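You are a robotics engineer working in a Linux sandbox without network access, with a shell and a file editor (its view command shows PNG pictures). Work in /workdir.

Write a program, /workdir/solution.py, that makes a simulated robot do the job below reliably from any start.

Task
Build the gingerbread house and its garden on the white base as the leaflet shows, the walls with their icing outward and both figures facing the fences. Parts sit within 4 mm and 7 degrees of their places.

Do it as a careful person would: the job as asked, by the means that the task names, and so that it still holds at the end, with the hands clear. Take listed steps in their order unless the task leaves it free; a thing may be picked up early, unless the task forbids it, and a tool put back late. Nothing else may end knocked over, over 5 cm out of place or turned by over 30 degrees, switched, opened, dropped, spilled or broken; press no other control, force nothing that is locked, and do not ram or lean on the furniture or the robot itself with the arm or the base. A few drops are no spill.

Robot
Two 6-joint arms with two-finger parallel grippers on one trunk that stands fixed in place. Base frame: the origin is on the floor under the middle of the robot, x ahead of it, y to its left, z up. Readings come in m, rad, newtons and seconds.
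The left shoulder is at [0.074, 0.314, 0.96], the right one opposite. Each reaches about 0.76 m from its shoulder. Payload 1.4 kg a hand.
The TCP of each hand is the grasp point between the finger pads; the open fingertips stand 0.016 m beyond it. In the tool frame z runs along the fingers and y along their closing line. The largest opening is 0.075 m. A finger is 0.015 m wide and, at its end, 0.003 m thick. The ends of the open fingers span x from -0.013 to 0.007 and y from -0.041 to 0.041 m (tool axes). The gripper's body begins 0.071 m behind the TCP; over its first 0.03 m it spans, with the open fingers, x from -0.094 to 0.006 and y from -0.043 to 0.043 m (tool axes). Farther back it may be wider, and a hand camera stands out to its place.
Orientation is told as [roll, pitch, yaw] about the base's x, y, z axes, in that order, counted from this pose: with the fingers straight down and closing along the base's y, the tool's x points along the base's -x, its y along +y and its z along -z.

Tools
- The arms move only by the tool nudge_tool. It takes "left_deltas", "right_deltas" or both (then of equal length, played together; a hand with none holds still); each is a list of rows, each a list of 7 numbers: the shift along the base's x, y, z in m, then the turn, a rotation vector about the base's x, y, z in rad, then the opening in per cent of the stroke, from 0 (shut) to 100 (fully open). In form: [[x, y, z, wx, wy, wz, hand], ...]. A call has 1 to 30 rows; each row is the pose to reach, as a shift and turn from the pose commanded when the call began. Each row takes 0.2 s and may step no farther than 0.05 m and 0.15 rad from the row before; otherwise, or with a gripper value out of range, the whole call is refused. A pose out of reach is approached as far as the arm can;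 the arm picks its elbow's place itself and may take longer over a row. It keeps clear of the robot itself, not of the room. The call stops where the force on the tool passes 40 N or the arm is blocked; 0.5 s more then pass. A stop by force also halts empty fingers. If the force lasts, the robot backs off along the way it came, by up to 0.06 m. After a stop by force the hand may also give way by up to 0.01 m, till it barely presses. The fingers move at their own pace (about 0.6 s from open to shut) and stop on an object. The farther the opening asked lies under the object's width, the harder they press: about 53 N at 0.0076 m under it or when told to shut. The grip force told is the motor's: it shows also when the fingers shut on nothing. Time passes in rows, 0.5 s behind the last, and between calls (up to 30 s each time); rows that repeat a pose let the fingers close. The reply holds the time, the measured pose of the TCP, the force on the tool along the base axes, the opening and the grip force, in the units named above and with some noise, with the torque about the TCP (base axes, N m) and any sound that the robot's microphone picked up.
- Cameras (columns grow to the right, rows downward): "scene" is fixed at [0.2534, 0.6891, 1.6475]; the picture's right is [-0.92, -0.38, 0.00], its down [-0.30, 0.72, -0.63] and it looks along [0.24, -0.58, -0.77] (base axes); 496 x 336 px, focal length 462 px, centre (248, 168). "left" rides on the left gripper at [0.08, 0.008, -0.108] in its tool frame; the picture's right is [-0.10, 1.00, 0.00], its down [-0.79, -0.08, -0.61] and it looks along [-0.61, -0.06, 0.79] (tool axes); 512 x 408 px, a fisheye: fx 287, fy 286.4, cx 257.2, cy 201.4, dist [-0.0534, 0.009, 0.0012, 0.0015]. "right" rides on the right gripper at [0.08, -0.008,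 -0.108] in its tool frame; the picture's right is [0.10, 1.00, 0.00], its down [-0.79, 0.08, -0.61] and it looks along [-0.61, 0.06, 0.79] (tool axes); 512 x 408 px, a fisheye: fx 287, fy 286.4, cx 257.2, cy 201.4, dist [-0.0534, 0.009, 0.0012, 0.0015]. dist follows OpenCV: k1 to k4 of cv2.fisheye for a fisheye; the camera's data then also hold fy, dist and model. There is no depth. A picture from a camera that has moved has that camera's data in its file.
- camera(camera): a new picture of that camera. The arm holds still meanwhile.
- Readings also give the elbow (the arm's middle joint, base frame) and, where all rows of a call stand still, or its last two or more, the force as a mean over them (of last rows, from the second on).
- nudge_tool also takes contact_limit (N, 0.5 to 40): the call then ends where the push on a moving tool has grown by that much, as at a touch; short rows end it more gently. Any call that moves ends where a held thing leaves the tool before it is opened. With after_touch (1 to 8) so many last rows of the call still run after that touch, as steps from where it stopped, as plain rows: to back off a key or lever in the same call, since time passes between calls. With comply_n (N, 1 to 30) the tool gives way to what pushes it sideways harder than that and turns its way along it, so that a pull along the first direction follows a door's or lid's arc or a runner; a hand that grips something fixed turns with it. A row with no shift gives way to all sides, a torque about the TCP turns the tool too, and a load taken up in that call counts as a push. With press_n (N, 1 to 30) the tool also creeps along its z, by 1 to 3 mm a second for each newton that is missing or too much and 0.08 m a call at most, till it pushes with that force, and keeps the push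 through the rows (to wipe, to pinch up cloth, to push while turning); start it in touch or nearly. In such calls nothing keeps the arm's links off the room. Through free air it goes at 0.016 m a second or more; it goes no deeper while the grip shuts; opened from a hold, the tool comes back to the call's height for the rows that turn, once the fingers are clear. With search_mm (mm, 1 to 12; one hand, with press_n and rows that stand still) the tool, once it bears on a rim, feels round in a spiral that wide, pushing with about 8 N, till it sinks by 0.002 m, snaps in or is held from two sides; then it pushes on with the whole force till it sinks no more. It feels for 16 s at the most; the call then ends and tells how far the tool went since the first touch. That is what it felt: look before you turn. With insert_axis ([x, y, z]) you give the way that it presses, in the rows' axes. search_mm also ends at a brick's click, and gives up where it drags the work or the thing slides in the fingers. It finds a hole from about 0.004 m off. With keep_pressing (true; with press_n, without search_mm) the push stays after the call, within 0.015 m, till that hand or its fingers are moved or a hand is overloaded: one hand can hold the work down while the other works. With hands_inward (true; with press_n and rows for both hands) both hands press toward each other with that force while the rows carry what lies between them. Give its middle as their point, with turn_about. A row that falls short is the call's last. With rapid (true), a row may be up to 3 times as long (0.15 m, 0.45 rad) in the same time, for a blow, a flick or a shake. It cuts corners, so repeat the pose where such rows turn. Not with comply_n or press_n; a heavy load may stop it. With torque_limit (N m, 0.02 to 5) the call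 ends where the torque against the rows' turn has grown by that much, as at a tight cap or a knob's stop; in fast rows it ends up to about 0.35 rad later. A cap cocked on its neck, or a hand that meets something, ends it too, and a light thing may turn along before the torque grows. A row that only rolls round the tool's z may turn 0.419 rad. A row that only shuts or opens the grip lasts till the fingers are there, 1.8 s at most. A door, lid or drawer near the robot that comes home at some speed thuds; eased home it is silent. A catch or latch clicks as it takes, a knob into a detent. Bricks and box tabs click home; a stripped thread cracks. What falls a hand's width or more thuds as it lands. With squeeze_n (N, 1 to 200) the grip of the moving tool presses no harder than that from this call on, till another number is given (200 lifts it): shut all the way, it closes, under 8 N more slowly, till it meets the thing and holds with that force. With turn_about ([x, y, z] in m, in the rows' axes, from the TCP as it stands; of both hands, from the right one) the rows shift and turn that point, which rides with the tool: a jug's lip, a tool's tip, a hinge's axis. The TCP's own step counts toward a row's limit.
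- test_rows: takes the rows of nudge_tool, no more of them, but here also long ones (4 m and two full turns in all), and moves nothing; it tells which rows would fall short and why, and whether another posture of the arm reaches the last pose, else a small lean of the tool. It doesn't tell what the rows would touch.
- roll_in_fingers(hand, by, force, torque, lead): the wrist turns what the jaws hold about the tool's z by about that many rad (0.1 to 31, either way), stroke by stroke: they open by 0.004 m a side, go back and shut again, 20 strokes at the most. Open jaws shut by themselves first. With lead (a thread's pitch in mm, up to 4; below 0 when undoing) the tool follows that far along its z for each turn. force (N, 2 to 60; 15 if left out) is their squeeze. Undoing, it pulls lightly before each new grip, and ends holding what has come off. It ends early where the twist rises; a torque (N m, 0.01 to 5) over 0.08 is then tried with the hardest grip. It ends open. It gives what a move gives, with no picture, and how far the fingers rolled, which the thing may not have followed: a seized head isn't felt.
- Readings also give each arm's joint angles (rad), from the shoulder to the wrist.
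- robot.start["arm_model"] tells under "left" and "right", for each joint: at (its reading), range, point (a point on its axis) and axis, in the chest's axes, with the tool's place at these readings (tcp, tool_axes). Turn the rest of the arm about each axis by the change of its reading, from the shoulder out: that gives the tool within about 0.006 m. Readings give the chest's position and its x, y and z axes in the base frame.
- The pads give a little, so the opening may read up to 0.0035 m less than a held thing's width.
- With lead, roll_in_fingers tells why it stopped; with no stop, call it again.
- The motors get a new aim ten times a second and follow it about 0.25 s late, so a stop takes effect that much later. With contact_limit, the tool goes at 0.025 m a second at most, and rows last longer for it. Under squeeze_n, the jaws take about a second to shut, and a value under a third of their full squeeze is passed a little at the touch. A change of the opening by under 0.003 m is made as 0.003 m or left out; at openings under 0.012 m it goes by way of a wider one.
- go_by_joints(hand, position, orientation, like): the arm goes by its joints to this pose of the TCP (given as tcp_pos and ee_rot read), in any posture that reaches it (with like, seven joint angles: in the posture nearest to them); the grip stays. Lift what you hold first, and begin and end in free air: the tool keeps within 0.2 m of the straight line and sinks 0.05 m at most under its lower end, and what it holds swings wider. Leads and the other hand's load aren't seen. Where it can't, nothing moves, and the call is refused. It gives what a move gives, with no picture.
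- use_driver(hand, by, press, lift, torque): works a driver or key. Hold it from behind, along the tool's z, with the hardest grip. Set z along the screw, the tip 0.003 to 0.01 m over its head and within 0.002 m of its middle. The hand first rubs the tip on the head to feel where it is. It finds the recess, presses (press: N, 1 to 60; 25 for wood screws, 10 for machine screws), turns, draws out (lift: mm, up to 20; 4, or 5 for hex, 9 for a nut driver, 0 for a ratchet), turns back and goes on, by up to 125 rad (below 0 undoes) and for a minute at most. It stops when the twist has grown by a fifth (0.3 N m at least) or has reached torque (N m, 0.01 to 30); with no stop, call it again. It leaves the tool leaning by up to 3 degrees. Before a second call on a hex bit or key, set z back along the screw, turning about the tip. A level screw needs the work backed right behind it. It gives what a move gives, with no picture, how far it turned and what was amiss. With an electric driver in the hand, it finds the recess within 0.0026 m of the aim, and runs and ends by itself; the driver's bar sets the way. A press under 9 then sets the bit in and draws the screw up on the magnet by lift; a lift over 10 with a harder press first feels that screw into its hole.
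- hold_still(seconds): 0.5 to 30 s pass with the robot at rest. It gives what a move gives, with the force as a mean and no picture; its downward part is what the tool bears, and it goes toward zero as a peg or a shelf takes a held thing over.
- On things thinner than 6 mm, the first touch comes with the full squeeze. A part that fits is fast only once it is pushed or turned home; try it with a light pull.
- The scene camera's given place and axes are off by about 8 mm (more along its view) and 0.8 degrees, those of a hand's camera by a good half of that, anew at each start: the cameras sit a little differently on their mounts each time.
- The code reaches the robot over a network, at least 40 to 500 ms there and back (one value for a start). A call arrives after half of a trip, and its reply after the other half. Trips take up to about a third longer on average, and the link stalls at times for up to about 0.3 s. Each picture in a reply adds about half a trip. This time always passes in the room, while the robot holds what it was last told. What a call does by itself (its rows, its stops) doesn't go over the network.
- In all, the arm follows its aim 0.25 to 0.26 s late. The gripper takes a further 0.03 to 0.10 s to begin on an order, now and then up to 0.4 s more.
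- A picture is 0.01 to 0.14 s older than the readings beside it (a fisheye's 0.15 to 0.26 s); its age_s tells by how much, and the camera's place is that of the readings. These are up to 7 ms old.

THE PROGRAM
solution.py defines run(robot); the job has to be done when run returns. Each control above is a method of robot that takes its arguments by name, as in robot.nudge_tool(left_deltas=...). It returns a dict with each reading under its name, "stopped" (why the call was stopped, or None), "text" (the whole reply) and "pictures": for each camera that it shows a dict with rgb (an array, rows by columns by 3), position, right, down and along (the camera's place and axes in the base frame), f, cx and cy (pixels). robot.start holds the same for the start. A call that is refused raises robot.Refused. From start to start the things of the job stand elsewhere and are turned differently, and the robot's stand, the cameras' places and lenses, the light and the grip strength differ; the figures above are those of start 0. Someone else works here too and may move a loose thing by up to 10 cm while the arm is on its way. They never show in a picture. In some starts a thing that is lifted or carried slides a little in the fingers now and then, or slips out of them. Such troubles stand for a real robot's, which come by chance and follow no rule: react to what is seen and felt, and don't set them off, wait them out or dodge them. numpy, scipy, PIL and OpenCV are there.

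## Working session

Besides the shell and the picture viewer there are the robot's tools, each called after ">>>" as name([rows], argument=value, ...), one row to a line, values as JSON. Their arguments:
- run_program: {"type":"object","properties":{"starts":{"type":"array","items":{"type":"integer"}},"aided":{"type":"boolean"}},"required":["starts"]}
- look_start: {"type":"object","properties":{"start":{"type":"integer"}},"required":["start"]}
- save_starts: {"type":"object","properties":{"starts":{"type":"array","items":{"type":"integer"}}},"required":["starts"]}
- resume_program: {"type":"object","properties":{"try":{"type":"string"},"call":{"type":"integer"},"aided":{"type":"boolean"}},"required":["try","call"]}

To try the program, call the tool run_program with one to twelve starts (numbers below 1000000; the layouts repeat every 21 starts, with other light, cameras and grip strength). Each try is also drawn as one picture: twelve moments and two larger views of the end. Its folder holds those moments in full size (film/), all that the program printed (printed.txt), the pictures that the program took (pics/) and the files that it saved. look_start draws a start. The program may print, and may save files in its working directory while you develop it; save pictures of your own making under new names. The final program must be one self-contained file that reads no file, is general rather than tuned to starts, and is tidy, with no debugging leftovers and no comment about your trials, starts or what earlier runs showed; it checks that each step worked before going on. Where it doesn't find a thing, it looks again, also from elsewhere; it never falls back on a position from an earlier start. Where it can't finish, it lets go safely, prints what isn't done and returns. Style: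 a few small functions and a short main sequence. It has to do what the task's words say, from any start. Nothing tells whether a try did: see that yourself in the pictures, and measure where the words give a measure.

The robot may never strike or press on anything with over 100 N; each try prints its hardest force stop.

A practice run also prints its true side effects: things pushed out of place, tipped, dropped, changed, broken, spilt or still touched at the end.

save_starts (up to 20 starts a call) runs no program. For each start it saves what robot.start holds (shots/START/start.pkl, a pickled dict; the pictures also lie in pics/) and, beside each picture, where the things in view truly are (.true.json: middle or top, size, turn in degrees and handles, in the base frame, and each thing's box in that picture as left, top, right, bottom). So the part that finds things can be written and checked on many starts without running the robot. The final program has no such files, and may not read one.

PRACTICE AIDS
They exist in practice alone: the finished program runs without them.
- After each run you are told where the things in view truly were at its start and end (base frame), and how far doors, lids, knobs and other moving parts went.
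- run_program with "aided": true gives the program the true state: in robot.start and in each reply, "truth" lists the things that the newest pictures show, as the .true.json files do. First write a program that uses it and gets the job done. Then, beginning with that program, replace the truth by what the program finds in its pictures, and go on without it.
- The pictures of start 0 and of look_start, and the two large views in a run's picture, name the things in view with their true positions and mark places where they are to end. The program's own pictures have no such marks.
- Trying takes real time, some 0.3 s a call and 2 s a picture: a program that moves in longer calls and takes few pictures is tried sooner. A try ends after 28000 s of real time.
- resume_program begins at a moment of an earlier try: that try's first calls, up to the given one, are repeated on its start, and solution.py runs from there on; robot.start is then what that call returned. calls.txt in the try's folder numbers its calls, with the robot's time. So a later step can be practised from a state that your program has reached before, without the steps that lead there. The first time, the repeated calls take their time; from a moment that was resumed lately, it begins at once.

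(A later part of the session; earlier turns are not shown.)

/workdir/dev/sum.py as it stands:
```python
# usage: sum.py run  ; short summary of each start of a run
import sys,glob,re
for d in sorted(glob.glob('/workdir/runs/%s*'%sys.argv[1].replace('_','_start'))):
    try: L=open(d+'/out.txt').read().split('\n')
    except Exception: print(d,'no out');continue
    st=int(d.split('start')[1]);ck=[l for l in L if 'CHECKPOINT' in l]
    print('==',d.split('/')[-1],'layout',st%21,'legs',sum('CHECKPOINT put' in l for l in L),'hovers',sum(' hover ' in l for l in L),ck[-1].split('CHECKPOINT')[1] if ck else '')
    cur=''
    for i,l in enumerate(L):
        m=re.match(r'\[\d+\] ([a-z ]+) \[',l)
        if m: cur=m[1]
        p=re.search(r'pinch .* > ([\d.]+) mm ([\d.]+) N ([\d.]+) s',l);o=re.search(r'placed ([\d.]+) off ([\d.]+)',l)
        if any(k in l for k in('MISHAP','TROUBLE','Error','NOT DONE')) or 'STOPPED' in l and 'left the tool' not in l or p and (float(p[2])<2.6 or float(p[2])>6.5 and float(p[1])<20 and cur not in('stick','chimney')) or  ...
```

>>> run_program(starts=[210,211,213,215,217,218,219,223,224,229], aided=true)

```text
start 210: the program ran to its end; ended at 2146 s after 767 calls; force stops 0; side effects: none; picture: runs/036_start210/film.png
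truly, at the start (base frame, m): gingerbread gable middle [0.685, 0.295, 0.807], turned -90.0 degrees; gingerbread wall middle [0.575, 0.295, 0.784], turned -90.0 degrees; gingerbread roof panel middle [0.555, -0.172, 0.764], turned 96.0 degrees; gingerbread figure middle [0.46, 0.337, 0.787], turned -90.0 degrees; wafer fence middle [0.43, 0.105, 0.772], turned -90.0 degrees; gingerbread gable middle [0.63, 0.295, 0.807], turned -90.0 degrees; gingerbread wall middle [0.52, 0.295, 0.784], turned -90.0 degrees; gingerbread roof panel middle [0.72, -0.196, 0.764], turned -44.0 degrees; gingerbread figure middle [0.46, 0.253, 0.787], turned -90.0 degrees; wafer fence middle [0.43, -0.005, 0.772], turned -90.0 degrees; chocolate chimney middle [0.469, 0.076, 0.772], turned 18.0 degrees; forked tree half middle [0.43, -0.115, 0.792], turned -90.0 degrees; pointed tree half middle [0.43, -0.218, 0.799], turned -90.0 degrees; peppermint stick middle [0.5, -0.235, 0.787], turned -90.0 degrees; pastry board middle [0.57, 0.05, 0.754], turned -90.0 degrees
truly, at the end (base frame, m): gingerbread gable middle [0.554, 0.049, 0.815], turned -89.0 degrees; gingerbread wall middle [0.606, 0.094, 0.792], turned -179.0 degrees; gingerbread roof panel middle [0.642, 0.231, 0.783], turned -57.0 degrees; gingerbread figure middle [0.57, 0.161, 0.795], turned -89.0 degrees; wafer fence middle [0.481, 0.098, 0.78], turned -89.0 degrees; gingerbread gable middle [0.66, 0.051, 0.815], turned 91.0 degrees; gingerbread wall middle [0.608, 0.005, 0.792], turned 1.0 degrees; gingerbread roof panel middle [0.72, -0.196, 0.764], turned -44.0 degrees; gingerbread figure middle [0.53, -0.066, 0.795], turned -89.0 degrees; wafer fence middle [0.483, -0.006, 0.78], turned -89.0 degrees; chocolate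 chimney middle [0.605, 0.052, 0.794], turned 91.0 degrees; forked tree half middle [0.615, -0.064, 0.8], turned -89.0 degrees; pointed tree half middle [0.615, -0.064, 0.807], turned -179.0 degrees; peppermint stick middle [0.484, 0.167, 0.795], turned -88.0 degrees

start 211: the program ran to its end; ended at 1776 s after 650 calls; force stops 0; side effects: none; picture: runs/036_start211/film.png
truly, at the start (base frame, m): gingerbread gable middle [0.585, 0.145, 0.807], turned -90.0 degrees; gingerbread wall middle [0.475, 0.145, 0.784], turned -90.0 degrees; gingerbread roof panel middle [0.487, -0.348, 0.764], turned 0.0 degrees; gingerbread figure middle [0.36, 0.187, 0.787], turned -90.0 degrees; wafer fence middle [0.33, -0.045, 0.772], turned -90.0 degrees; gingerbread gable middle [0.53, 0.145, 0.807], turned -90.0 degrees; gingerbread wall middle [0.42, 0.145, 0.784], turned -90.0 degrees; gingerbread roof panel middle [0.621, -0.34, 0.764], turned 116.0 degrees; gingerbread figure middle [0.36, 0.103, 0.787], turned -90.0 degrees; wafer fence middle [0.33, -0.155, 0.772], turned -90.0 degrees; chocolate chimney middle [0.295, -0.412, 0.772], turned -88.0 degrees; forked tree half middle [0.33, -0.265, 0.792], turned -90.0 degrees; pointed tree half middle [0.33, -0.368, 0.799], turned -90.0 degrees; peppermint stick middle [0.4, -0.385, 0.787], turned -90.0 degrees; pastry board middle [0.47, -0.1, 0.754], turned -90.0 degrees; grooved house base middle [0.51, -0.1, 0.763], turned -90.0 degrees
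truly, at the end (base frame, m): gingerbread gable middle [0.495, -0.1, 0.815], turned -90.0 degrees; gingerbread roof panel middle [0.547, -0.137, 0.854], turned -90.0 degrees; gingerbread figure middle [0.51, 0.012, 0.795], turned -89.0 degrees; wafer fence middle [0.42, -0.048, 0.78], turned -90.0 degrees; gingerbread gable middle [0.595, -0.1, 0.815], turned 90.0 degrees; gingerbread wall middle [0.545, -0.145, 0.792], turned 0.0 degrees; gingerbread roof panel middle [0.545, -0.062, 0.854], turned 90.0 degrees; gingerbread figure middle [0.465, -0.214, 0.795], turned -90.0 degrees; wafer fence middle [0.42, -0.152, 0.78], turned -90.0 degrees; chocolate chimney middle [0.545, -0.1, 0.888], turned -90.0 degrees; forked tree half middle [0.55, -0.214, 0.8], turned -90.0 degrees; pointed tree half middle [0.55, -0.214, 0.807], turned 0.0 degrees; peppermint stick middle [0.425, 0.02, 0.795], turned -89.0 degrees

start 213: the program ran to its end; ended at 1893 s after 754 calls; force stops 0; side effects: none; picture: runs/036_start213/film.png
truly, at the start (base frame, m): gingerbread gable middle [0.635, 0.195, 0.807], turned -90.0 degrees; gingerbread wall middle [0.525, 0.195, 0.784], turned -90.0 degrees; gingerbread roof panel middle [0.537, -0.298, 0.764], turned 0.0 degrees; gingerbread figure middle [0.41, 0.237, 0.787], turned -90.0 degrees; wafer fence middle [0.38, 0.005, 0.772], turned -90.0 degrees; gingerbread gable middle [0.58, 0.195, 0.807], turned -90.0 degrees; gingerbread wall middle [0.47, 0.195, 0.784], turned -90.0 degrees; gingerbread roof panel middle [0.647, -0.298, 0.764], turned 0.0 degrees; gingerbread figure middle [0.41, 0.153, 0.787], turned -90.0 degrees; wafer fence middle [0.38, -0.105, 0.772], turned -90.0 degrees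; chocolate chimney middle [0.416, -0.354, 0.772], turned -84.0 degrees; forked tree half middle [0.38, -0.215, 0.792], turned -90.0 degrees; pointed tree half middle [0.38, -0.318, 0.799], turned -90.0 degrees; peppermint stick middle [0.45, -0.335, 0.787], turned -90.0 degrees; pastry board middle [0.52, -0.05, 0.754], turned -90.0 degrees; grooved house base middle [0.56, -0.05, 0.763], turned -90.0 degrees
truly, at the end (base frame, m): gingerbread gable middle [0.506, -0.047, 0.815], turned -91.0 degrees; gingerbread wall middle [0.559, -0.005, 0.792], turned 179.0 degrees; gingerbread roof panel middle [0.557, -0.011, 0.854], turned -92.0 degrees; gingerbread figure middle [0.526, 0.063, 0.795], turned -91.0 degrees; wafer fence middle [0.435, 0.006, 0.78], turned -92.0 degrees; gingerbread gable middle [0.611, -0.05, 0.815], turned 89.0 degrees; gingerbread wall middle [0.557, -0.093, 0.792], turned -2.0 degrees; gingerbread roof panel middle [0.557, -0.086, 0.854], turned 88.0 degrees; gingerbread figure middle [0.476, -0.161, 0.795], turned -92.0 degrees; wafer fence middle [0.432, -0.098, 0.78], turned -92.0 degrees; chocolate chimney middle [0.558, -0.049, 0.889], turned -92.0 degrees; forked tree half middle [0.561, -0.163, 0.8], turned -91.0 degrees; pointed tree half middle [0.561, -0.163, 0.807], turned -1.0 degrees; peppermint stick middle [0.441, 0.074, 0.795], turned -91.0 degrees

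start 215: the program ran to its end; ended at 693 s after 265 calls; force stops 0; side effects: none; picture: runs/036_start215/film.png
truly, at the start (base frame, m): gingerbread gable middle [0.685, 0.245, 0.807], turned -90.0 degrees; gingerbread wall middle [0.575, 0.245, 0.784], turned -90.0 degrees; gingerbread roof panel middle [0.587, -0.248, 0.764], turned 0.0 degrees; gingerbread figure middle [0.46, 0.287, 0.787], turned -90.0 degrees; wafer fence middle [0.43, 0.055, 0.772], turned -90.0 degrees; gingerbread gable middle [0.63, 0.245, 0.807], turned -90.0 degrees; gingerbread wall middle [0.52, 0.245, 0.784], turned -90.0 degrees; gingerbread roof panel middle [0.708, -0.263, 0.764], turned 36.0 degrees; gingerbread figure middle [0.46, 0.203, 0.787], turned -90.0 degrees; wafer fence middle [0.43, -0.055, 0.772], turned -90.0 degrees; chocolate chimney middle [0.467, -0.233, 0.772], turned 101.0 degrees; forked tree half middle [0.43, -0.165, 0.792], turned -90.0 degrees; pointed tree half middle [0.43, -0.268, 0.799], turned -90.0 degrees; peppermint stick middle [0.5, -0.285, 0.787], turned -90.0 degrees
truly, at the end (base frame, m): gingerbread gable middle [0.591, 0.001, 0.815], turned -90.0 degrees; gingerbread wall middle [0.574, 0.245, 0.784], turned -90.0 degrees; gingerbread roof panel middle [0.587, -0.248, 0.764], turned 0.0 degrees; gingerbread figure middle [0.459, 0.287, 0.787], turned -90.0 degrees; wafer fence middle [0.43, 0.055, 0.772], turned -90.0 degrees; gingerbread gable middle [0.694, 0.0, 0.815], turned 90.0 degrees; gingerbread wall middle [0.656, 0.001, 0.777], turned 93.0 degrees; gingerbread roof panel middle [0.708, -0.263, 0.764], turned 36.0 degrees; gingerbread figure middle [0.459, 0.203, 0.787], turned -90.0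 degrees; wafer fence middle [0.43, -0.055, 0.772], turned -90.0 degrees; chocolate chimney middle [0.467, -0.232, 0.772], turned 101.0 degrees; forked tree half middle [0.43, -0.165, 0.792], turned -90.0 degrees; pointed tree half middle [0.43, -0.268, 0.799], turned -90.0 degrees; peppermint stick middle [0.5, -0.285, 0.787], turned -90.0 degrees

start 217: the program ran to its end; ended at 1143 s after 498 calls; force stops 0; side effects: none; picture: runs/036_start217/film.png
truly, at the start (base frame, m): gingerbread gable middle [0.535, 0.195, 0.807], turned -90.0 degrees; gingerbread wall middle [0.425, 0.195, 0.784], turned -90.0 degrees; gingerbread roof panel middle [0.43, -0.329, 0.764], turned 172.0 degrees; gingerbread figure middle [0.31, 0.237, 0.787], turned -90.0 degrees; wafer fence middle [0.28, 0.005, 0.772], turned -90.0 degrees; gingerbread gable middle [0.48, 0.195, 0.807], turned -90.0 degrees; gingerbread wall middle [0.37, 0.195, 0.784], turned -90.0 degrees; gingerbread roof panel middle [0.547, -0.298, 0.764], turned 0.0 degrees; gingerbread figure middle [0.31, 0.153, 0.787], turned -90.0 degrees; wafer fence middle [0.28, -0.105, 0.772], turned -90.0 degrees; chocolate chimney middle [0.337, -0.379, 0.772], turned -158.0 degrees; forked tree half middle [0.28, -0.215, 0.792], turned -90.0 degrees; pointed tree half middle [0.28, -0.318, 0.799], turned -90.0 degrees; peppermint stick middle [0.35, -0.335, 0.787], turned -90.0 degrees; pastry board middle [0.42, -0.05, 0.754], turned -90.0 degrees; grooved house base middle [0.46, -0.05, 0.763], turned -90.0 degrees
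truly, at the end (base frame, m): gingerbread gable middle [0.548, -0.05, 0.815], turned 90.0 degrees; gingerbread wall middle [0.495, -0.095, 0.792], turned 0.0 degrees; gingerbread roof panel middle [0.493, -0.012, 0.854], turned 90.0 degrees; gingerbread figure middle [0.46, 0.062, 0.795], turned -90.0 degrees; wafer fence middle [0.37, 0.002, 0.78], turned -90.0 degrees; gingerbread gable middle [0.445, -0.05, 0.815], turned -90.0 degrees; gingerbread wall middle [0.494, -0.006, 0.792], turned -180.0 degrees; gingerbread roof panel middle [0.496, -0.088, 0.854], turned -89.0 degrees; gingerbread figure middle [0.415, -0.164, 0.795], turned -90.0 degrees; wafer fence middle [0.37, -0.102, 0.78], turned -90.0 degrees; chocolate chimney middle [0.495, -0.05, 0.888], turned -90.0 degrees; forked tree half middle [0.5, -0.164, 0.8], turned -90.0 degrees; pointed tree half middle [0.5, -0.164, 0.807], turned 0.0 degrees; peppermint stick middle [0.375, 0.07, 0.795], turned -90.0 degrees

start 218: the program ran to its end; ended at 1382 s after 587 calls; force stops 0; side effects: none; picture: runs/036_start218/film.png
truly, at the start (base frame, m): gingerbread gable middle [0.635, 0.245, 0.807], turned -90.0 degrees; gingerbread wall middle [0.525, 0.245, 0.784], turned -90.0 degrees; gingerbread roof panel middle [0.537, -0.248, 0.764], turned 0.0 degrees; gingerbread figure middle [0.41, 0.287, 0.787], turned -90.0 degrees; wafer fence middle [0.38, 0.055, 0.772], turned -90.0 degrees; gingerbread gable middle [0.58, 0.245, 0.807], turned -90.0 degrees; gingerbread wall middle [0.47, 0.245, 0.784], turned -90.0 degrees; gingerbread roof panel middle [0.681, -0.204, 0.764], turned -90.0 degrees; gingerbread figure middle [0.41, 0.203, 0.787], turned -90.0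 degrees; wafer fence middle [0.38, -0.055, 0.772], turned -90.0 degrees; chocolate chimney middle [0.461, -0.322, 0.772], turned -165.0 degrees; forked tree half middle [0.38, -0.165, 0.792], turned -90.0 degrees; pointed tree half middle [0.38, -0.268, 0.799], turned -90.0 degrees; peppermint stick middle [0.45, -0.285, 0.787], turned -90.0 degrees; pastry board middle [0.52, 0.0, 0.754], turned -90.0 degrees; grooved house base middle [0.56, 0.0, 0.763], turned -90.0 degrees
truly, at the end (base frame, m): gingerbread gable middle [0.508, 0.003, 0.815], turned -92.0 degrees; gingerbread wall middle [0.557, -0.043, 0.792], turned -2.0 degrees; gingerbread roof panel middle [0.562, 0.039, 0.854], turned 88.0 degrees; gingerbread figure middle [0.527, 0.115, 0.795], turned -91.0 degrees; wafer fence middle [0.434, 0.057, 0.78], turned -91.0 degrees; gingerbread gable middle [0.61, 0.0, 0.815], turned 88.0 degrees; gingerbread wall middle [0.559, 0.046, 0.792], turned 178.0 degrees; gingerbread roof panel middle [0.567, -0.037, 0.854], turned -92.0 degrees; gingerbread figure middle [0.475, -0.109, 0.795], turned -92.0 degrees; wafer fence middle [0.431, -0.047, 0.78], turned -92.0 degrees; chocolate chimney middle [0.557, 0.001, 0.888], turned -92.0 degrees; forked tree half middle [0.559, -0.112, 0.8], turned 88.0 degrees; pointed tree half middle [0.56, -0.113, 0.807], turned 178.0 degrees; peppermint stick middle [0.51, -0.303, 0.758], turned -111.0 degrees

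start 219: the program ran to its end; ended at 1200 s after 436 calls; force stops 0; side effects: ginger wall1 is still touched; picture: runs/036_start219/film.png
truly, at the start (base frame, m): gingerbread gable middle [0.685, 0.145, 0.807], turned -90.0 degrees; gingerbread wall middle [0.575, 0.145, 0.784], turned -90.0 degrees; gingerbread roof panel middle [0.587, -0.348, 0.764], turned 0.0 degrees; gingerbread figure middle [0.46, 0.187, 0.787], turned -90.0 degrees; wafer fence middle [0.43, -0.045, 0.772], turned -90.0 degrees; gingerbread gable middle [0.63, 0.145, 0.807], turned -90.0 degrees; gingerbread wall middle [0.52, 0.145, 0.784], turned -90.0 degrees; gingerbread roof panel middle [0.703, -0.354, 0.764], turned 151.0 degrees; gingerbread figure middle [0.46, 0.103, 0.787], turned -90.0 degrees; wafer fence middle [0.43, -0.155, 0.772], turned -90.0 degrees; chocolate chimney middle [0.518, -0.346, 0.772], turned -15.0 degrees; forked tree half middle [0.43, -0.265, 0.792], turned -90.0 degrees; pointed tree half middle [0.43, -0.368, 0.799], turned -90.0 degrees; peppermint stick middle [0.5, -0.385, 0.787], turned -90.0 degrees; pastry board middle [0.57, -0.1, 0.754], turned -90.0 degrees; grooved house base middle [0.61, -0.1, 0.763], turned -90.0 degrees
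truly, at the end (base frame, m): gingerbread gable middle [0.557, -0.098, 0.815], turned -92.0 degrees; gingerbread wall middle [0.575, 0.145, 0.784], turned -90.0 degrees; gingerbread roof panel middle [0.587, -0.348, 0.764], turned 0.0 degrees; gingerbread figure middle [0.46, 0.187, 0.787], turned -90.0 degrees; wafer fence middle [0.43, -0.045, 0.772], turned -90.0 degrees; gingerbread gable middle [0.628, -0.097, 0.777], turned 95.0 degrees; gingerbread wall middle [0.219, -0.497, 1.005], turned 5.0 degrees; gingerbread roof panel middle [0.703, -0.354, 0.764], turned 151.0 degrees; gingerbread figure middle [0.46, 0.103, 0.787], turned -90.0 degrees; wafer fence middle [0.43, -0.155, 0.772], turned -90.0 degrees; chocolate chimney middle [0.518, -0.346, 0.772], turned -15.0 degrees; forked tree half middle [0.43, -0.265, 0.792], turned -90.0 degrees; pointed tree half middle [0.43, -0.368, 0.799], turned -90.0 degrees; peppermint stick middle [0.5, -0.385, 0.787], turned -90.0 degrees

start 223: the program ran to its end; ended at 762 s after 345 calls; force stops 0; side effects: ginger gable0 is still touched; picture: runs/036_start223/film.png
truly, at the start (base frame, m): gingerbread gable middle [0.685, 0.295, 0.807], turned -90.0 degrees; gingerbread wall middle [0.575, 0.295, 0.784], turned -90.0 degrees; gingerbread roof panel middle [0.587, -0.198, 0.764], turned 0.0 degrees; gingerbread figure middle [0.46, 0.337, 0.787], turned -90.0 degrees; wafer fence middle [0.43, 0.105, 0.772], turned -90.0 degrees; gingerbread gable middle [0.63, 0.295, 0.807], turned -90.0 degrees; gingerbread wall middle [0.52, 0.295, 0.784], turned -90.0 degrees; gingerbread roof panel middle [0.732, -0.195, 0.764], turned 61.0 degrees; gingerbread figure middle [0.46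, 0.253, 0.787], turned -90.0 degrees; wafer fence middle [0.43, -0.005, 0.772], turned -90.0 degrees; chocolate chimney middle [0.498, -0.158, 0.772], turned -90.0 degrees; forked tree half middle [0.43, -0.115, 0.792], turned -90.0 degrees; pointed tree half middle [0.43, -0.218, 0.799], turned -90.0 degrees; peppermint stick middle [0.5, -0.235, 0.787], turned -90.0 degrees
truly, at the end (base frame, m): gingerbread gable middle [0.251, 0.498, 0.955], turned 178.0 degrees; gingerbread wall middle [0.575, 0.295, 0.784], turned -90.0 degrees; gingerbread roof panel middle [0.587, -0.198, 0.764], turned 0.0 degrees; gingerbread figure middle [0.46, 0.337, 0.787], turned -90.0 degrees; wafer fence middle [0.43, 0.105, 0.772], turned -90.0 degrees; gingerbread gable middle [0.656, 0.043, 0.777], turned 78.0 degrees; gingerbread wall middle [0.52, 0.295, 0.784], turned -90.0 degrees; gingerbread roof panel middle [0.732, -0.195, 0.764], turned 62.0 degrees; gingerbread figure middle [0.46, 0.253, 0.787], turned -90.0 degrees; wafer fence middle [0.43, -0.005, 0.772], turned -90.0 degrees; chocolate chimney middle [0.498, -0.158, 0.772], turned -90.0 degrees; forked tree half middle [0.43, -0.115, 0.792], turned -90.0 degrees; pointed tree half middle [0.43, -0.218, 0.799], turned -90.0 degrees; peppermint stick middle [0.5, -0.235, 0.787], turned -90.0 degrees

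start 224: the program ran to its end; ended at 1032 s after 405 calls; force stops 0; side effects: ginger chimney is still touched; picture: runs/036_start224/film.png
truly, at the start (base frame, m): gingerbread gable middle [0.585, 0.245, 0.807], turned -90.0 degrees; gingerbread wall middle [0.475, 0.245, 0.784], turned -90.0 degrees; gingerbread roof panel middle [0.487, -0.248, 0.764], turned 0.0 degrees; gingerbread figure middle [0.36, 0.287, 0.787], turned -90.0 degrees; wafer fence middle [0.33, 0.055, 0.772], turned -90.0 degrees; gingerbread gable middle [0.53, 0.245, 0.807], turned -90.0 degrees; gingerbread wall middle [0.42, 0.245, 0.784], turned -90.0 degrees; gingerbread roof panel middle [0.615, -0.237, 0.764], turned 2.0 degrees; gingerbread figure middle [0.36, 0.203, 0.787], turned -90.0 degrees; wafer fence middle [0.33, -0.055, 0.772], turned -90.0 degrees; chocolate chimney middle [0.367, -0.185, 0.772], turned -74.0 degrees; forked tree half middle [0.33, -0.165, 0.792], turned -90.0 degrees; pointed tree half middle [0.33, -0.268, 0.799], turned -90.0 degrees; peppermint stick middle [0.4, -0.285, 0.787], turned -90.0 degrees; pastry board middle [0.47, 0.0, 0.754], turned -90.0 degrees; grooved house base middle [0.51, 0.0, 0.763], turned -90.0 degrees
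truly, at the end (base frame, m): gingerbread gable middle [0.495, -0.02, 0.823], turned -90.0 degrees; gingerbread wall middle [0.545, -0.047, 0.792], turned 0.0 degrees; gingerbread roof panel middle [0.543, 0.205, 0.776], turned 26.0 degrees; gingerbread figure middle [0.359, 0.286, 0.787], turned -90.0 degrees; wafer fence middle [0.329, 0.054, 0.772], turned -90.0 degrees; gingerbread gable middle [0.597, -0.001, 0.815], turned 90.0 degrees; gingerbread wall middle [0.544, 0.043, 0.792], turned -180.0 degrees; gingerbread roof panel middle [0.449, 0.169, 0.784], turned 37.0 degrees; gingerbread figure middle [0.359, 0.202, 0.787], turned -90.0 degrees; wafer fence middle [0.33, -0.056, 0.772], turned -90.0 degrees; chocolate chimney middle [0.238, -0.503, 0.962], turned -87.0 degrees; forked tree half middle [0.33, -0.166, 0.792], turned -90.0 degrees; pointed tree half middle [0.33, -0.269, 0.799], turned -90.0 degrees; peppermint stick middle [0.4, -0.286, 0.787], turned -90.0 degrees

start 229: the program ran to its end; ended at 560 s after 175 calls; force stops 0; side effects: none; picture: runs/036_start229/film.png
truly, at the start (base frame, m): gingerbread gable middle [0.585, 0.145, 0.807], turned -90.0 degrees; gingerbread wall middle [0.475, 0.145, 0.784], turned -90.0 degrees; gingerbread roof panel middle [0.487, -0.348, 0.764], turned 0.0 degrees; gingerbread figure middle [0.36, 0.187, 0.787], turned -90.0 degrees; wafer fence middle [0.33, -0.045, 0.772], turned -90.0 degrees; gingerbread gable middle [0.53, 0.145, 0.807], turned -90.0 degrees; gingerbread wall middle [0.42, 0.145, 0.784], turned -90.0 degrees; gingerbread roof panel middle [0.597, -0.348, 0.764], turned 0.0 degrees; gingerbread figure middle [0.36, 0.103, 0.787], turned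 -90.0 degrees; wafer fence middle [0.33, -0.155, 0.772], turned -90.0 degrees; chocolate chimney middle [0.369, -0.425, 0.772], turned -156.0 degrees; forked tree half middle [0.33, -0.265, 0.792], turned -90.0 degrees; pointed tree half middle [0.33, -0.368, 0.799], turned -90.0 degrees; peppermint stick middle [0.4, -0.385, 0.787], turned -90.0 degrees; pastry board middle [0.47, -0.1, 0.754], turned -90.0 degrees; grooved house base middle [0.51, -0.1, 0.763], turned -90.0 degrees
truly, at the end (base frame, m): gingerbread gable middle [0.598, 0.144, 0.806], turned -90.0 degrees; gingerbread wall middle [0.477, 0.145, 0.784], turned -90.0 degrees; gingerbread roof panel middle [0.487, -0.348, 0.764], turned 0.0 degrees; gingerbread figure middle [0.362, 0.187, 0.787], turned -90.0 degrees; wafer fence middle [0.332, -0.045, 0.772], turned -90.0 degrees; gingerbread gable middle [0.573, 0.12, 0.809], turned 93.0 degrees; gingerbread wall middle [0.422, 0.145, 0.784], turned -90.0 degrees; gingerbread roof panel middle [0.597, -0.349, 0.764], turned 0.0 degrees; gingerbread figure middle [0.362, 0.103, 0.787], turned -90.0 degrees; wafer fence middle [0.331, -0.155, 0.772], turned -90.0 degrees; chocolate chimney middle [0.369, -0.425, 0.772], turned -156.0 degrees; forked tree half middle [0.331, -0.264, 0.792], turned -90.0 degrees; pointed tree half middle [0.33, -0.367, 0.799], turned -90.0 degrees; peppermint stick middle [0.4, -0.385, 0.787], turned -90.0 degrees; pastry board middle [0.472, -0.1, 0.754], turned -90.0 degrees; grooved house base middle [0.511, -0.1, 0.763], turned -90.0 degrees
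```

```bash
cd /workdir; python3 dev/sum.py 036; cat tmp/load.txt | tr '\n' ' ' | cut -c1-600; pkill -f "sleep 120"
```

```text
== 036_start210 layout 0 legs 16 hovers 47  put real 3076 cpu 366 clock 2131
      look [75]   placed 0.83 off 0.75 [ 2.6 -0.9  0.7] [-0.7  0.8  0.6] | est-true [ 2.5 10.2  0.7] yaw 1.3 tilt 1/0
      cage [92]   pinch 21.1 > 16.1 mm 34.0 N 1.3 s  
      cage [144]   pinch 40.0 > 7.8 mm 10.0 N 1.3 s  
      look [324] TROUBLE no arm can bring the roof to its place
      hover [398] MISHAP the chimney does not go into its place
      look [441]   placed 0.08 off 0.28 [-0.5 -0.9  0.4] [-0.1 -0.2 -0.3] | est-true [ 1.7  9.  93.6] yaw -0.2 tilt 0/0
      look [446]   placed 0.07 off 2.94 [-9.8 -7.   0.8] [0.5 1.3 3.9] | est-true [10.4 15.8 94. ] yaw 4.0 tilt 1/0
      look [446] MISHAP the chimney is lost
      look [508] TROUBLE the chimney was not found
== 036_start211 layout 1 legs 17 hovers 35  put real 2462 cpu 239 clock 1759
      look [360]   placed 0.72 off 1.14 [4.6 0.1 1.4] [-0.7 -0.7  0.3] | est-true [0.2 0.4 0.6] yaw -1.7 tilt 1/0
      look [365]   placed 0.77 off 1.30 [5.6 0.  0.3] [-1.2 -1.4 -0.4] | est-true [ 1.3  0.5 -0.5] yaw -2.4 tilt 2/0
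== 036_start213 layout 3 legs 18 hovers 40  put real 2781 cpu 295 clock 1879
      cage [79]   pinch 21.0 > 16.1 mm 35.4 N 0.9 s  
      down [372] MISHAP the wall does not go into its place
== 036_start215 layout 5 legs 4 hovers 16  put real 700 cpu 70 clock 451
      cage [50]   pinch 21.2 > 12.2 mm 0.5 N 1.0 s  
      cage [67]   pinch 29.0 > 7.6 mm 8.3 N 1.0 s  
      cage [104]   pinch 40.0 > 7.6 mm 9.7 N 1.0 s  
      look [125]   placed 0.82 off 0.83 [ 0.4 -0.6 -1. ] [-0.3 -3.9 -0.4] | est-true [-1.  -8.4 -1.1] yaw -1.3 tilt 4/4
      look [130]   placed 0.64 off 0.87 [ 0.4  1.5 -3.5] [ 0.3 -3.8  0.3] | est-true [-1.4 -7.8 -3.6] yaw -0.5 tilt 4/4
      hover [262] MISHAP the wall does not go into its place
      hover [263] STOPPED stopped in row 30 (right hand): the arm was blocked; the commanded pose is now the measured one
      hover [263] TROUBLE the right arm was stopped: stopped in row 30 (right hand): the arm was blocked; the commanded pose is now the measur
== 036_start217 layout 7 legs 15 hovers 21  put real 1719 cpu 194 clock 1137
      look [249]   placed 0.74 off 0.80 [3.3 0.2 1. ] [ 0.7 -0.9  0.9] | est-true [ 1.2 -6.7  0.2] yaw 1.2 tilt 1/0
      look [254]   placed 0.64 off 0.80 [3.2 0.6 1.3] [ 1.7 -1.   0.1] | est-true [ 0.8 -6.6  0.5] yaw 0.6 tilt 2/0
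      look [483]   placed 0.34 off 0.22 [ 0.1  0.  -1.5] [-0.5  1.4  0.2] | est-true [ 2.6 -7.6 -1.5] yaw 0.7 tilt 2/0
      look [488]   placed 0.25 off 0.67 [-0.7 -0.1  2.7] [ 0.7  1.6 -0.2] | est-true [ 1.8 -8.9  2.6] yaw 0.3 tilt 2/0
      look [488] MISHAP the fence is lost
== 036_start218 layout 8 legs 15 hovers 33  put real 2049 cpu 222 clock 1368
      cage [48]   pinch 21.1 > 16.0 mm 26.3 N 1.2 s  
      hover [508] MISHAP the stick does not go into its place
      look [525]   placed 0.10 off 0.17 [ 0.   0.4 -0. ] [-0.5 -0.1  0. ] | est-true [-27.2   7.7  29. ] yaw -9.5 tilt 0/90
      look [531]   placed 0.10 off 0.77 [ 2.1 -0.7  1.8] [-1.   0.7  0.2] | est-true [-25.5   5.7  30.8] yaw -9.3 tilt 1/90
      look [531] TROUBLE the stick is lost
== 036_start219 layout 9 legs 5 hovers 26  put real 1439 cpu 140 clock 884
      cage [49]   pinch 21.0 > 16.1 mm 32.4 N 1.1 s  
      look [137]   placed 0.08 off 1.33 [ 0.1 -0.3  1. ] [ 0.3 -5.6  0.1] | est-true [70.2  3.1 38.7] yaw 3.2 tilt 6/90
      look [142]   placed 0.05 off 2.02 [ 9.8 -1.5  4.9] [ 1.3 -4.   0.1] | est-true [58.3  4.8 42.8] yaw 3.0 tilt 4/90
      look [142] MISHAP the gable is lost
      look [155] TROUBLE no arm can bring the gable to its place
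      down [262] MISHAP the gable does not go into its place
      down [433] MISHAP the wall does not go into its place
      down [433] TROUBLE there is no place to set the wall down
== 036_start223 layout 13 legs 1 hovers 19  put real 481 cpu 53 clock 332
      cage [52]   pinch 20.9 > 12.2 mm 0.4 N 0.8 s  
      look [107]   placed 0.04 off 0.67 [ 0.1 -0.2 -3. ] [ 0.1 -2.9 -0.1] | est-true [18.9 18.8 34.9] yaw 14.8 tilt 3/90
      look [112]   placed 0.06 off 3.59 [1.5 2.9 7.9] [  2.2 -15.4  -0.2] | est-true [30.7 18.4 43.8] yaw 14.3 tilt 16/90
      look [112] MISHAP the gable is lost
      look [129] TROUBLE no arm can bring the gable to its place
      cage [140]   pinch 38.0 > 7.4 mm 7.8 N 1.0 s  
      down [244] MISHAP the gable does not go into its place
      down [342] TROUBLE the gable does not go into its place
== 036_start224 layout 14 legs 8 hovers 30  put real 1194 cpu 136 clock 763
      cage [262]   pinch 39.9 > 18.5 mm 2.4 N 1.0 s  
      hover [357] MISHAP the chimney does not go into its place
      hover [402] TROUBLE the chimney does not go into its place
== 036_start229 layout 19 legs 0 hovers 6  near real 171 cpu 27 clock 126
      hover [95] MISHAP the gable is lost
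      look [175] TROUBLE the gable was not found
      look ValueError: min() iterable argument is empty
329  0.03, 0.09, 0.08 1242  0.77, 0.26, 0.14 1459  3.02, 1.21, 0.50 1517  1.68, 1.41, 0.67 1508  0.94, 1.31, 0.73 1488  1.03, 1.23, 0.77 1529  1.25, 1.27, 0.84 1600  0.88, 1.16, 0.86 1576  0.81, 1.09, 0.88 1395  0.54, 0.93, 0.85 1421  1.19, 1.04, 0.90 1303  0.89, 0.99, 0.90 1294  1.39, 1.06, 0.94 1182  1.54, 1.22, 1.01 1184  1.21, 1.20, 1.03 1097  0.55, 0.95, 0.95 927  0.90, 0.92, 0.94 816  0.72, 0.85, 0.91 776  0.44, 0.75, 0.86 760  0.25, 0.60, 0.80 769  0.16, 0.44, 0.71 715  0.06, 0.31, 0.62 638  0.19, 0.27, 0.57 609  0.14, 0.22, 0.51 631  0.25, 0.22, 0.47 507  0.14, 0.18, 0.43 456  0.04, 0.
```

```bash
cd /workdir; ls; wc -l src/*.py dev/*; ps aux | grep -v grep | grep -i "sleep\|while" | head
```

```text
dev
pics
runs
shots
solution.py
src
start0
tmp
     80 src/p0_head.py
     42 src/p1_kin.py
    147 src/p2_model.py
    300 src/p3_vision.py
    159 src/p4_arm.py
     79 src/p5_room.py
    171 src/p6a_scene.py
     66 src/p6b_find.py
    145 src/p7_plan.py
    193 src/p8_skills.py
     81 src/p9_main.py
      0 dev/__pycache__
     38 dev/base.py
      7 dev/calls.py
     49 dev/ctl0.py
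     50 dev/ctl1.py
      6 dev/ed.py
     24 dev/edgeres.py
     13 dev/face.py
      7 dev/g1.py
     18 dev/g2.py
     66 dev/harness.py
     39 dev/kin.py
     30 dev/lib0.py
     27 dev/m1.py
     13 dev/m2.py
     22 dev/m3.py
     26 dev/m4.py
     15 dev/m5.py
     14 dev/m6.py
     12 dev/m7.py
      3 dev/mk.sh
     16 dev/mont.py
     27 dev/off.py
     19 dev/pl.py
     19 dev/refit.py
     17 dev/show.py
     13 dev/sum.py
     37 dev/tex.py
     90 dev/vis0.py
   2180 total
agent     8165  0.0  0.0   7696  3416 ?        S    10:14   0:00 sleep 120wc: dev/__pycache__: Is a directory
```

```bash
cd /workdir; cat src/p0_head.py src/p1_kin.py src/p2_model.py
```

```text
"""Builds the gingerbread house and its garden as the leaflet shows."""
import collections
import itertools
import re

import cv2
import numpy as np
from scipy.ndimage import gaussian_filter1d
from scipy.spatial.transform import Rotation

MM = 0.001
DEG = np.pi / 180
X, Y, Z = np.eye(3)


class Trouble(Exception):
    """A step did not work out."""


class Lost(Trouble):
    """A part is not where it was thought to be."""

    def __init__(self, part):
        super().__init__(f'the {part.name} is lost')
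        self.part = part


# ---------------------------------------------------------------- poses

def pose(place=(0, 0, 0), turn=(0, 0, 0)):
    """4 x 4 pose(s) from place(s) and rotation vector(s)."""
    place, turn = np.broadcast_arrays(np.asarray(place, float), np.asarray(turn, float))
    out = np.zeros(place.shape[:-1] + (4, 4))
    out[..., :3, :3] = Rotation.from_rotvec(turn.reshape(-1, 3).copy()).as_matrix().reshape(out.shape[:-2] + (3, 3))
    out[..., :3, 3] = place
    out[..., 3, 3] = 1
    return out


def spin(axis, angle):
    return pose(turn=np.multiply.outer(angle, axis))


def inv(t):
    out = np.zeros_like(t)
    out[..., :3, :3] = np.swapaxes(t[..., :3, :3], -1, -2)
    out[..., :3, 3] = -np.einsum('...ji,...j->...i', t[..., :3, :3], t[..., :3, 3])
    out[..., 3, 3] = 1
    return out


def apply(t, points):
    return np.asarray(points) @ np.swapaxes(t[..., :3, :3], -1, -2) + t[..., None, :3, 3]


def at(t, point):
    return t[..., :3, :3] @ np.asarray(point, float) + t[..., :3, 3]


def rotvec(t):
    return Rotation.from_matrix(t[..., :3, :3]).as_rotvec()


def unit(v):
    return v / (np.linalg.norm(v, axis=-1, keepdims=True) + 1e-12)


def blend(a, b, share):
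    """Poses on the straight way from pose a to pose b."""
    share = np.asarray(share, float)[..., None]
    out = pose(turn=share * rotvec(b @ inv(a))) @ a
    out[..., :3, 3] = a[:3, 3] + share * (b[:3, 3] - a[:3, 3])
    return out


def gap(a, b):
    """Distance and angle between two poses."""
    d = inv(a) @ b
    return np.linalg.norm(d[:3, 3]), np.linalg.norm(rotvec(d))


# ---------------------------------------------------------------- the arms' kinematics

UPPER_ARM, FOREARM, WRIST, ELBOW_ZERO = 0.264, 0.25224, 0.074, 0.24017
FLANGE = pose((0.044, 0, 0.1663))
FINGERS_DOWN = spin(Y, np.pi)
JOINT_MIN = np.array([-2.58, -1.53, 0.45, -1.535, 0.15, -2.059])
JOINT_MAX = np.array([3.01, 2.05, 3.05, 1.535, 2.99, 2.059])


def shoulder(side):
    return np.array([0.06, 0.3 * side, 0.96])


def links(q, side):
    """Shoulder, elbow, first wrist joint and wrist centre; side is 1 for the left arm, -1 for the right."""
    out = np.stack([np.cos(q[..., 0]), -side * np.sin(q[..., 0]), 0 * q[..., 0]], -1)
    points = [shoulder(side) + 0.02 * out]
    for length, lean in ((UPPER_ARM, q[..., 1]), (FOREARM, q[..., 1] + q[..., 2] - ELBOW_ZERO), (WRIST, q[..., 1:4].sum(-1))):
        points.append(points[-1] + length * (np.sin(lean)[..., None] * out + np.cos(lean)[..., None] * Z))
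    return points


def forward(q, side):
    return (pose(links(q, side)[-1], -side * q[..., :1] * Z) @ spin(Y, q[..., 1:4].sum(-1) - np.pi)
            @ spin(X, side * (q[..., 4] - np.pi / 2)) @ spin(Z, side * q[..., 5]) @ FINGERS_DOWN @ FLANGE)


def inverse(t, side):
    """Joint angles for tool pose(s), and the reach to spare in m (negative when out of reach)."""
    wrist = t @ inv(FLANGE) @ FINGERS_DOWN
    v = wrist[..., :3, 3] - shoulder(side)
    heading = np.arctan2(v[..., 1], v[..., 0])
    m = spin(Z, -heading) @ wrist
    lean = np.arctan2(m[..., 0, 2], m[..., 2, 2]) + np.pi
    r = np.hypot(v[..., 0], v[..., 1]) - 0.02 - WRIST * np.sin(lean)
    h = v[..., 2] - WRIST * np.cos(lean)
    bend = np.arccos(np.clip((r * r + h * h - UPPER_ARM ** 2 - FOREARM ** 2) / (2 * UPPER_ARM * FOREARM), -1, 1))
    lift = np.arctan2(r, h) - np.arctan2(FOREARM * np.sin(bend), UPPER_ARM + FOREARM * np.cos(bend))
    q = np.stack([-side * heading, lift, bend + ELBOW_ZERO, lean - lift - bend - ELBOW_ZERO,
                  np.pi / 2 - side * np.arcsin(np.clip(m[..., 1, 2], -1, 1)), side * np.arctan2(m[..., 1, 0], m[..., 1, 1])], -1)
    return q, UPPER_ARM + FOREARM - np.hypot(r, h)


# ---------------------------------------------------------------- shapes (drawn in mm; colours relative to the base's white)

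WHITE, HOLE, BLUE, WOOD = (1, 1, 1), (.27, .27, .27), (.45, .48, .52), (.58, .44, .29)
DOUGH, GREEN, PINK, COCOA = (.73, .45, .25), (.32, .54, .27), (.82, .56, .58), (.35, .26, .23)
RED, YELLOW, GREY = (.7, .15, .14), (.8, .58, .12), (.3, .3, .31)
BASE_TOP, RACK_TOP, GROOVE, THICK = 22, 10, 14, 7


def box(x, y, dx, dy):
    return np.array([(-1, -1), (1, -1), (1, 1), (-1, 1)]) * (dx / 2, dy / 2) + (x, y)


def disc(x, y, radius, corners=12):
    angles = np.arange(corners) * 2 * np.pi / corners
    return np.c_[np.cos(angles), np.sin(angles)] * radius + (x, y)


def mirrored(half):
    """A whole outline from its right half, listed from the foot up."""
    return np.array(half + [(-a, b) for a, b in half[::-1] if a], float)


def level(outline, z):
    return np.c_[outline, np.full(len(outline), z)]


def upright(outline, x):
    return np.c_[np.full(len(outline), x), outline]


class Face:
    """A flat polygon, counter-clockwise from outside, possibly with holes."""

    def __init__(self, corners, colour, holes=()):
        self.colour = np.array(colour, np.float32)
        self.normal = unit(np.cross(corners, np.roll(corners, -1, 0)).sum(0))
        self.loops = [np.vstack([np.linspace(a, b, int(np.linalg.norm(b - a) / 12) + 1, endpoint=False)
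                                 for a, b in zip(loop, np.roll(loop, -1, 0))]) * MM for loop in (corners, *holes)]


def loft(low, high, colour, lid=None):
    sides = zip(low, np.roll(low, -1, 0), np.roll(high, -1, 0), high)
    return [Face(low[::-1], colour), Face(high, lid or colour)] + [Face(np.array(side), colour) for side in sides]


def block(outline, z0, z1, colour, lid=None):
    return loft(level(outline, z0), level(outline, z1), colour, lid)


def plate(outline, colour, icing=()):
    """A part that stands in the y-z plane, with its icing toward -x."""
    return (loft(upright(outline, -THICK / 2), upright(outline, THICK / 2), colour)
            + [Face(upright(patch, -THICK / 2 - 0.3 - 0.03 * i)[::-1], tint) for i, (patch, tint) in enumerate(icing)])


def stroke(a, b, width=2.0):
    side = unit(np.array([b[1] - a[1], a[0] - b[0]])) * width / 2
    return np.array([a + side, b + side, b - side, a - side])


def slotted(outline, top, slots, colour, bevel):
    """A slab with slots (x, y, length along x, length along y) whose rims are bevelled."""
    inside = outline + 4 * np.sign(outline.mean(0) - outline)
    layers = [Face(level(edge, z), colour, [level(box(x, y, dx + wider, dy + wider), z) for x, y, dx, dy in slots])
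              for edge, z, wider in ((outline, top, 2 * bevel), (inside, top - bevel, 0))]
    return block(outline, 0, top, colour)[2:] + layers + [Face(level(inside, top - bevel - 0.2), np.multiply(colour, HOLE))]


def outline_points(faces):
    return np.vstack([loop for face in faces for loop in face.loops])


def skin(faces, spacing=7 * MM):
    """Points spread over the faces of a thing."""
    points = [outline_points(faces)]
    for loop in (face.loops[0] for face in faces):
        points += [loop + (loop.mean(0) - loop) * share for share in (0.25, 0.5, 0.75)]
    points = np.vstack(points)
    return points[np.unique(np.round(points / spacing), axis=0, return_index=True)[1]]


class Body:
    """A rigid thing with a pose in the robot's base frame."""

    def __init__(self, name, faces, place):
        self.name, self.faces, self.pose, self.points = name, faces, place, outline_points(faces)
        self.seat, self.mishaps = None, 0

    @property
    def middle(self):
        return at(self.pose, (self.points.min(0) + self.points.max(0)) / 2)


OUTLINES = {
    'gable': mirrored([(52, 0), (52, 40.5), (71.5, 65.3), (66, 69.6), (60.5, 62.6), (0, 110)]),
    'wall': box(0, 32, 91, 64),
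    'figure': mirrored([(17, 0), (17, 14), (12, 39), (25, 39), (25, 50), (5, 50), (10, 56), (10, 63), (6, 68.5), (0, 70)]),
    'fence': mirrored([(33, 0), (33, 34), (26.4, 40), (19.8, 34), (13.2, 40), (6.6, 34), (0, 40)]),
    'forked tree': mirrored([(18, 0), (18, 17), (33, 17), (17, 48), (26, 48), (8.5, 80), (5.5, 80), (4, 78), (4, 44)]),
    'pointed tree': mirrored([(4, 44), (4, 0), (18, 0), (18, 17), (33, 17), (17, 48), (26, 48), (0, 94)]),
}
CHIMNEY = mirrored([(0, 11.7), (15, 0), (15, 36.5)])
DOOR = mirrored([(13, 17), (13, 45), (11.3, 51.5), (6.5, 56.3), (0, 58)])
WAVE = np.c_[np.linspace(-60.5, 60.5, 37), 2.8 * np.cos(np.linspace(0, 12 * np.pi, 37))]
WAVES = [np.vstack([WAVE + (0, y - 1.1), WAVE[::-1] + (0, y + 1.1)]) * s for y in (16, 30.3) for s in (1, -1)]
GARLANDS = [(stroke((8 * s, z), (y * s, z - 5.5)), WHITE) for s in (1, -1) for y, z in ((27, 25), (21, 56))]
SHAPES = {
    'gable': plate(OUTLINES['gable'], DOUGH, [(stroke((2 * s, 103), (54 * s, 59)), WHITE) for s in (1, -1)]
                   + [(disc(0, 80, 10), WHITE), (disc(0, 80, 8), DOUGH), (disc(0, 80, 6.5), RED)]
                   + [(disc(32 * s, 39, 4.8), GREEN) for s in (1, -1)] + [(stroke(a, b), WHITE) for a, b in zip(DOOR, DOOR[1:])]),
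    'wall': plate(OUTLINES['wall'], DOUGH, [(box(21 * s, 39.5, 24, 26), WHITE) for s in (1, -1)]
                  + [(box(21 * s + y, 39.5 + z, 9, 10), YELLOW) for s in (1, -1) for y in (5.5, -5.5) for z in (6, -6)]),
    'figure': plate(OUTLINES['figure'], DOUGH, [(stroke((19 * s, 39.5), (19 * s, 48.5)), WHITE) for s in (1, -1)]
                    + [(stroke((0, 25.5), (13.5 * s, 18.5)), WHITE) for s in (1, -1)] + [(disc(0, z, 2.6), RED) for z in (33.5, 42)]),
    'fence': plate(OUTLINES['fence'], PINK, [(stroke((-30, z), (30, z), 1.6), WHITE) for z in (21.5, 30)]),
    'forked tree': plate(OUTLINES['forked tree'], GREEN, GARLANDS),
    'pointed tree': plate(OUTLINES['pointed tree'], GREEN, GARLANDS),
    'stick': block(disc(0, 0, 6), 0, 70, (.9, .62, .62), WHITE),
    'roof': block(box(0, 0, 130, 76), 0, THICK, DOUGH) + block(disc(0, 0, 10), THICK, 17, RED)
            + loft(level(disc(0, 0, 10), 17), level(disc(0, 0, 6.5), 24), RED) + [Face(level(wave, THICK + 0.6), WHITE) for wave in WAVES]
            + [Face(level(disc(x * s, 0, 6.2), THICK + 0.8), tint) for x, tint in ((28.3, YELLOW), (50.3, GREEN)) for s in (1, -1)],
    'chimney': loft(upright(CHIMNEY, -13), upright(CHIMNEY, 13), COCOA) + block(box(0, 0, 26, 30), 36.5, 40, WHITE),
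}
BASE_SLOTS = [(84.5, 0, 8, 106), (-14.5, 0, 8, 106), (35, 44.5, 99, 8), (35, -44.5, 99, 8), (40, -114, 8, 38), (40, -114, 38, 8),
              (0, 112, 8, 36), (-45, -114, 8, 36), (-90, 52, 8, 68), (-90, -52, 8, 68), (-85, 120, 13.5, 13.5)]
BASE = slotted(box(0, 0, 220, 300), BASE_TOP, BASE_SLOTS, WHITE, 1.2)
RACKED = [('gable', 75, 245), ('gable', 20, 245), ('wall', -35, 245), ('wall', -90, 245), ('figure', -150, 203), ('figure', -150, 287),
          ('fence', -180, 55), ('fence', -180, -55), ('forked tree', -180, -165), ('pointed tree', -180, -268), ('stick', -110, -285)]
RACK_SLOTS = [(x, y, 10, 3 + 2 * abs(OUTLINES[kind][OUTLINES[kind][:, 1] == 0, 0]).max()) for kind, x, y in RACKED[:-1]]
BOARD = (block(box(-40, 0, 360, 660), -12, 0, BLUE) + slotted(box(-39, 245, 272, 150), RACK_TOP, RACK_SLOTS[:6], WOOD, 0.1)
         + slotted(box(-180, -100, 40, 410), RACK_TOP, RACK_SLOTS[6:], WOOD, 0.1) + block(disc(-110, -285, 15), 0, 16, WOOD))
TABLE = block(box(-15, 50, 430, 790), -40, -12, WOOD)


def finger(side):
    """A finger of the shut hand in the tool's frame, from its sections (z, far x, inner y, outer y)."""
    sections = [level(box((far + 6.5) / 2, side * (inner + outer) / 2, 6.5 - far, outer - inner), z)
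                for z, far, inner, outer in ((-71, -93, 2.5, 24), (-57, -93, 2.5, 24), (-35, -50, 1.7, 17.5), (-10, -28, 0.8, 7), (15, -6, 0, 2))]
    return [face for a, b in zip(sections, sections[1:]) for face in loft(a, b, GREY)]


FINGERS = [finger(1), finger(-1)]
PALM = block(box(-44, 0, 100, 86), -90, -63, GREY) + block(disc(-44, 0, 30), -200, -90, GREY) + block(box(-80, 0, 24, 44), -122, -90, GREY)
CUBE = block(box(0, 0, 70, 70), -35, 35, GREY)
CAMERA = block(box(35, 0, 100, 22), -122, -110, GREY) + block(box(88, 0, 32, 44), -130, -96, GREY)
```

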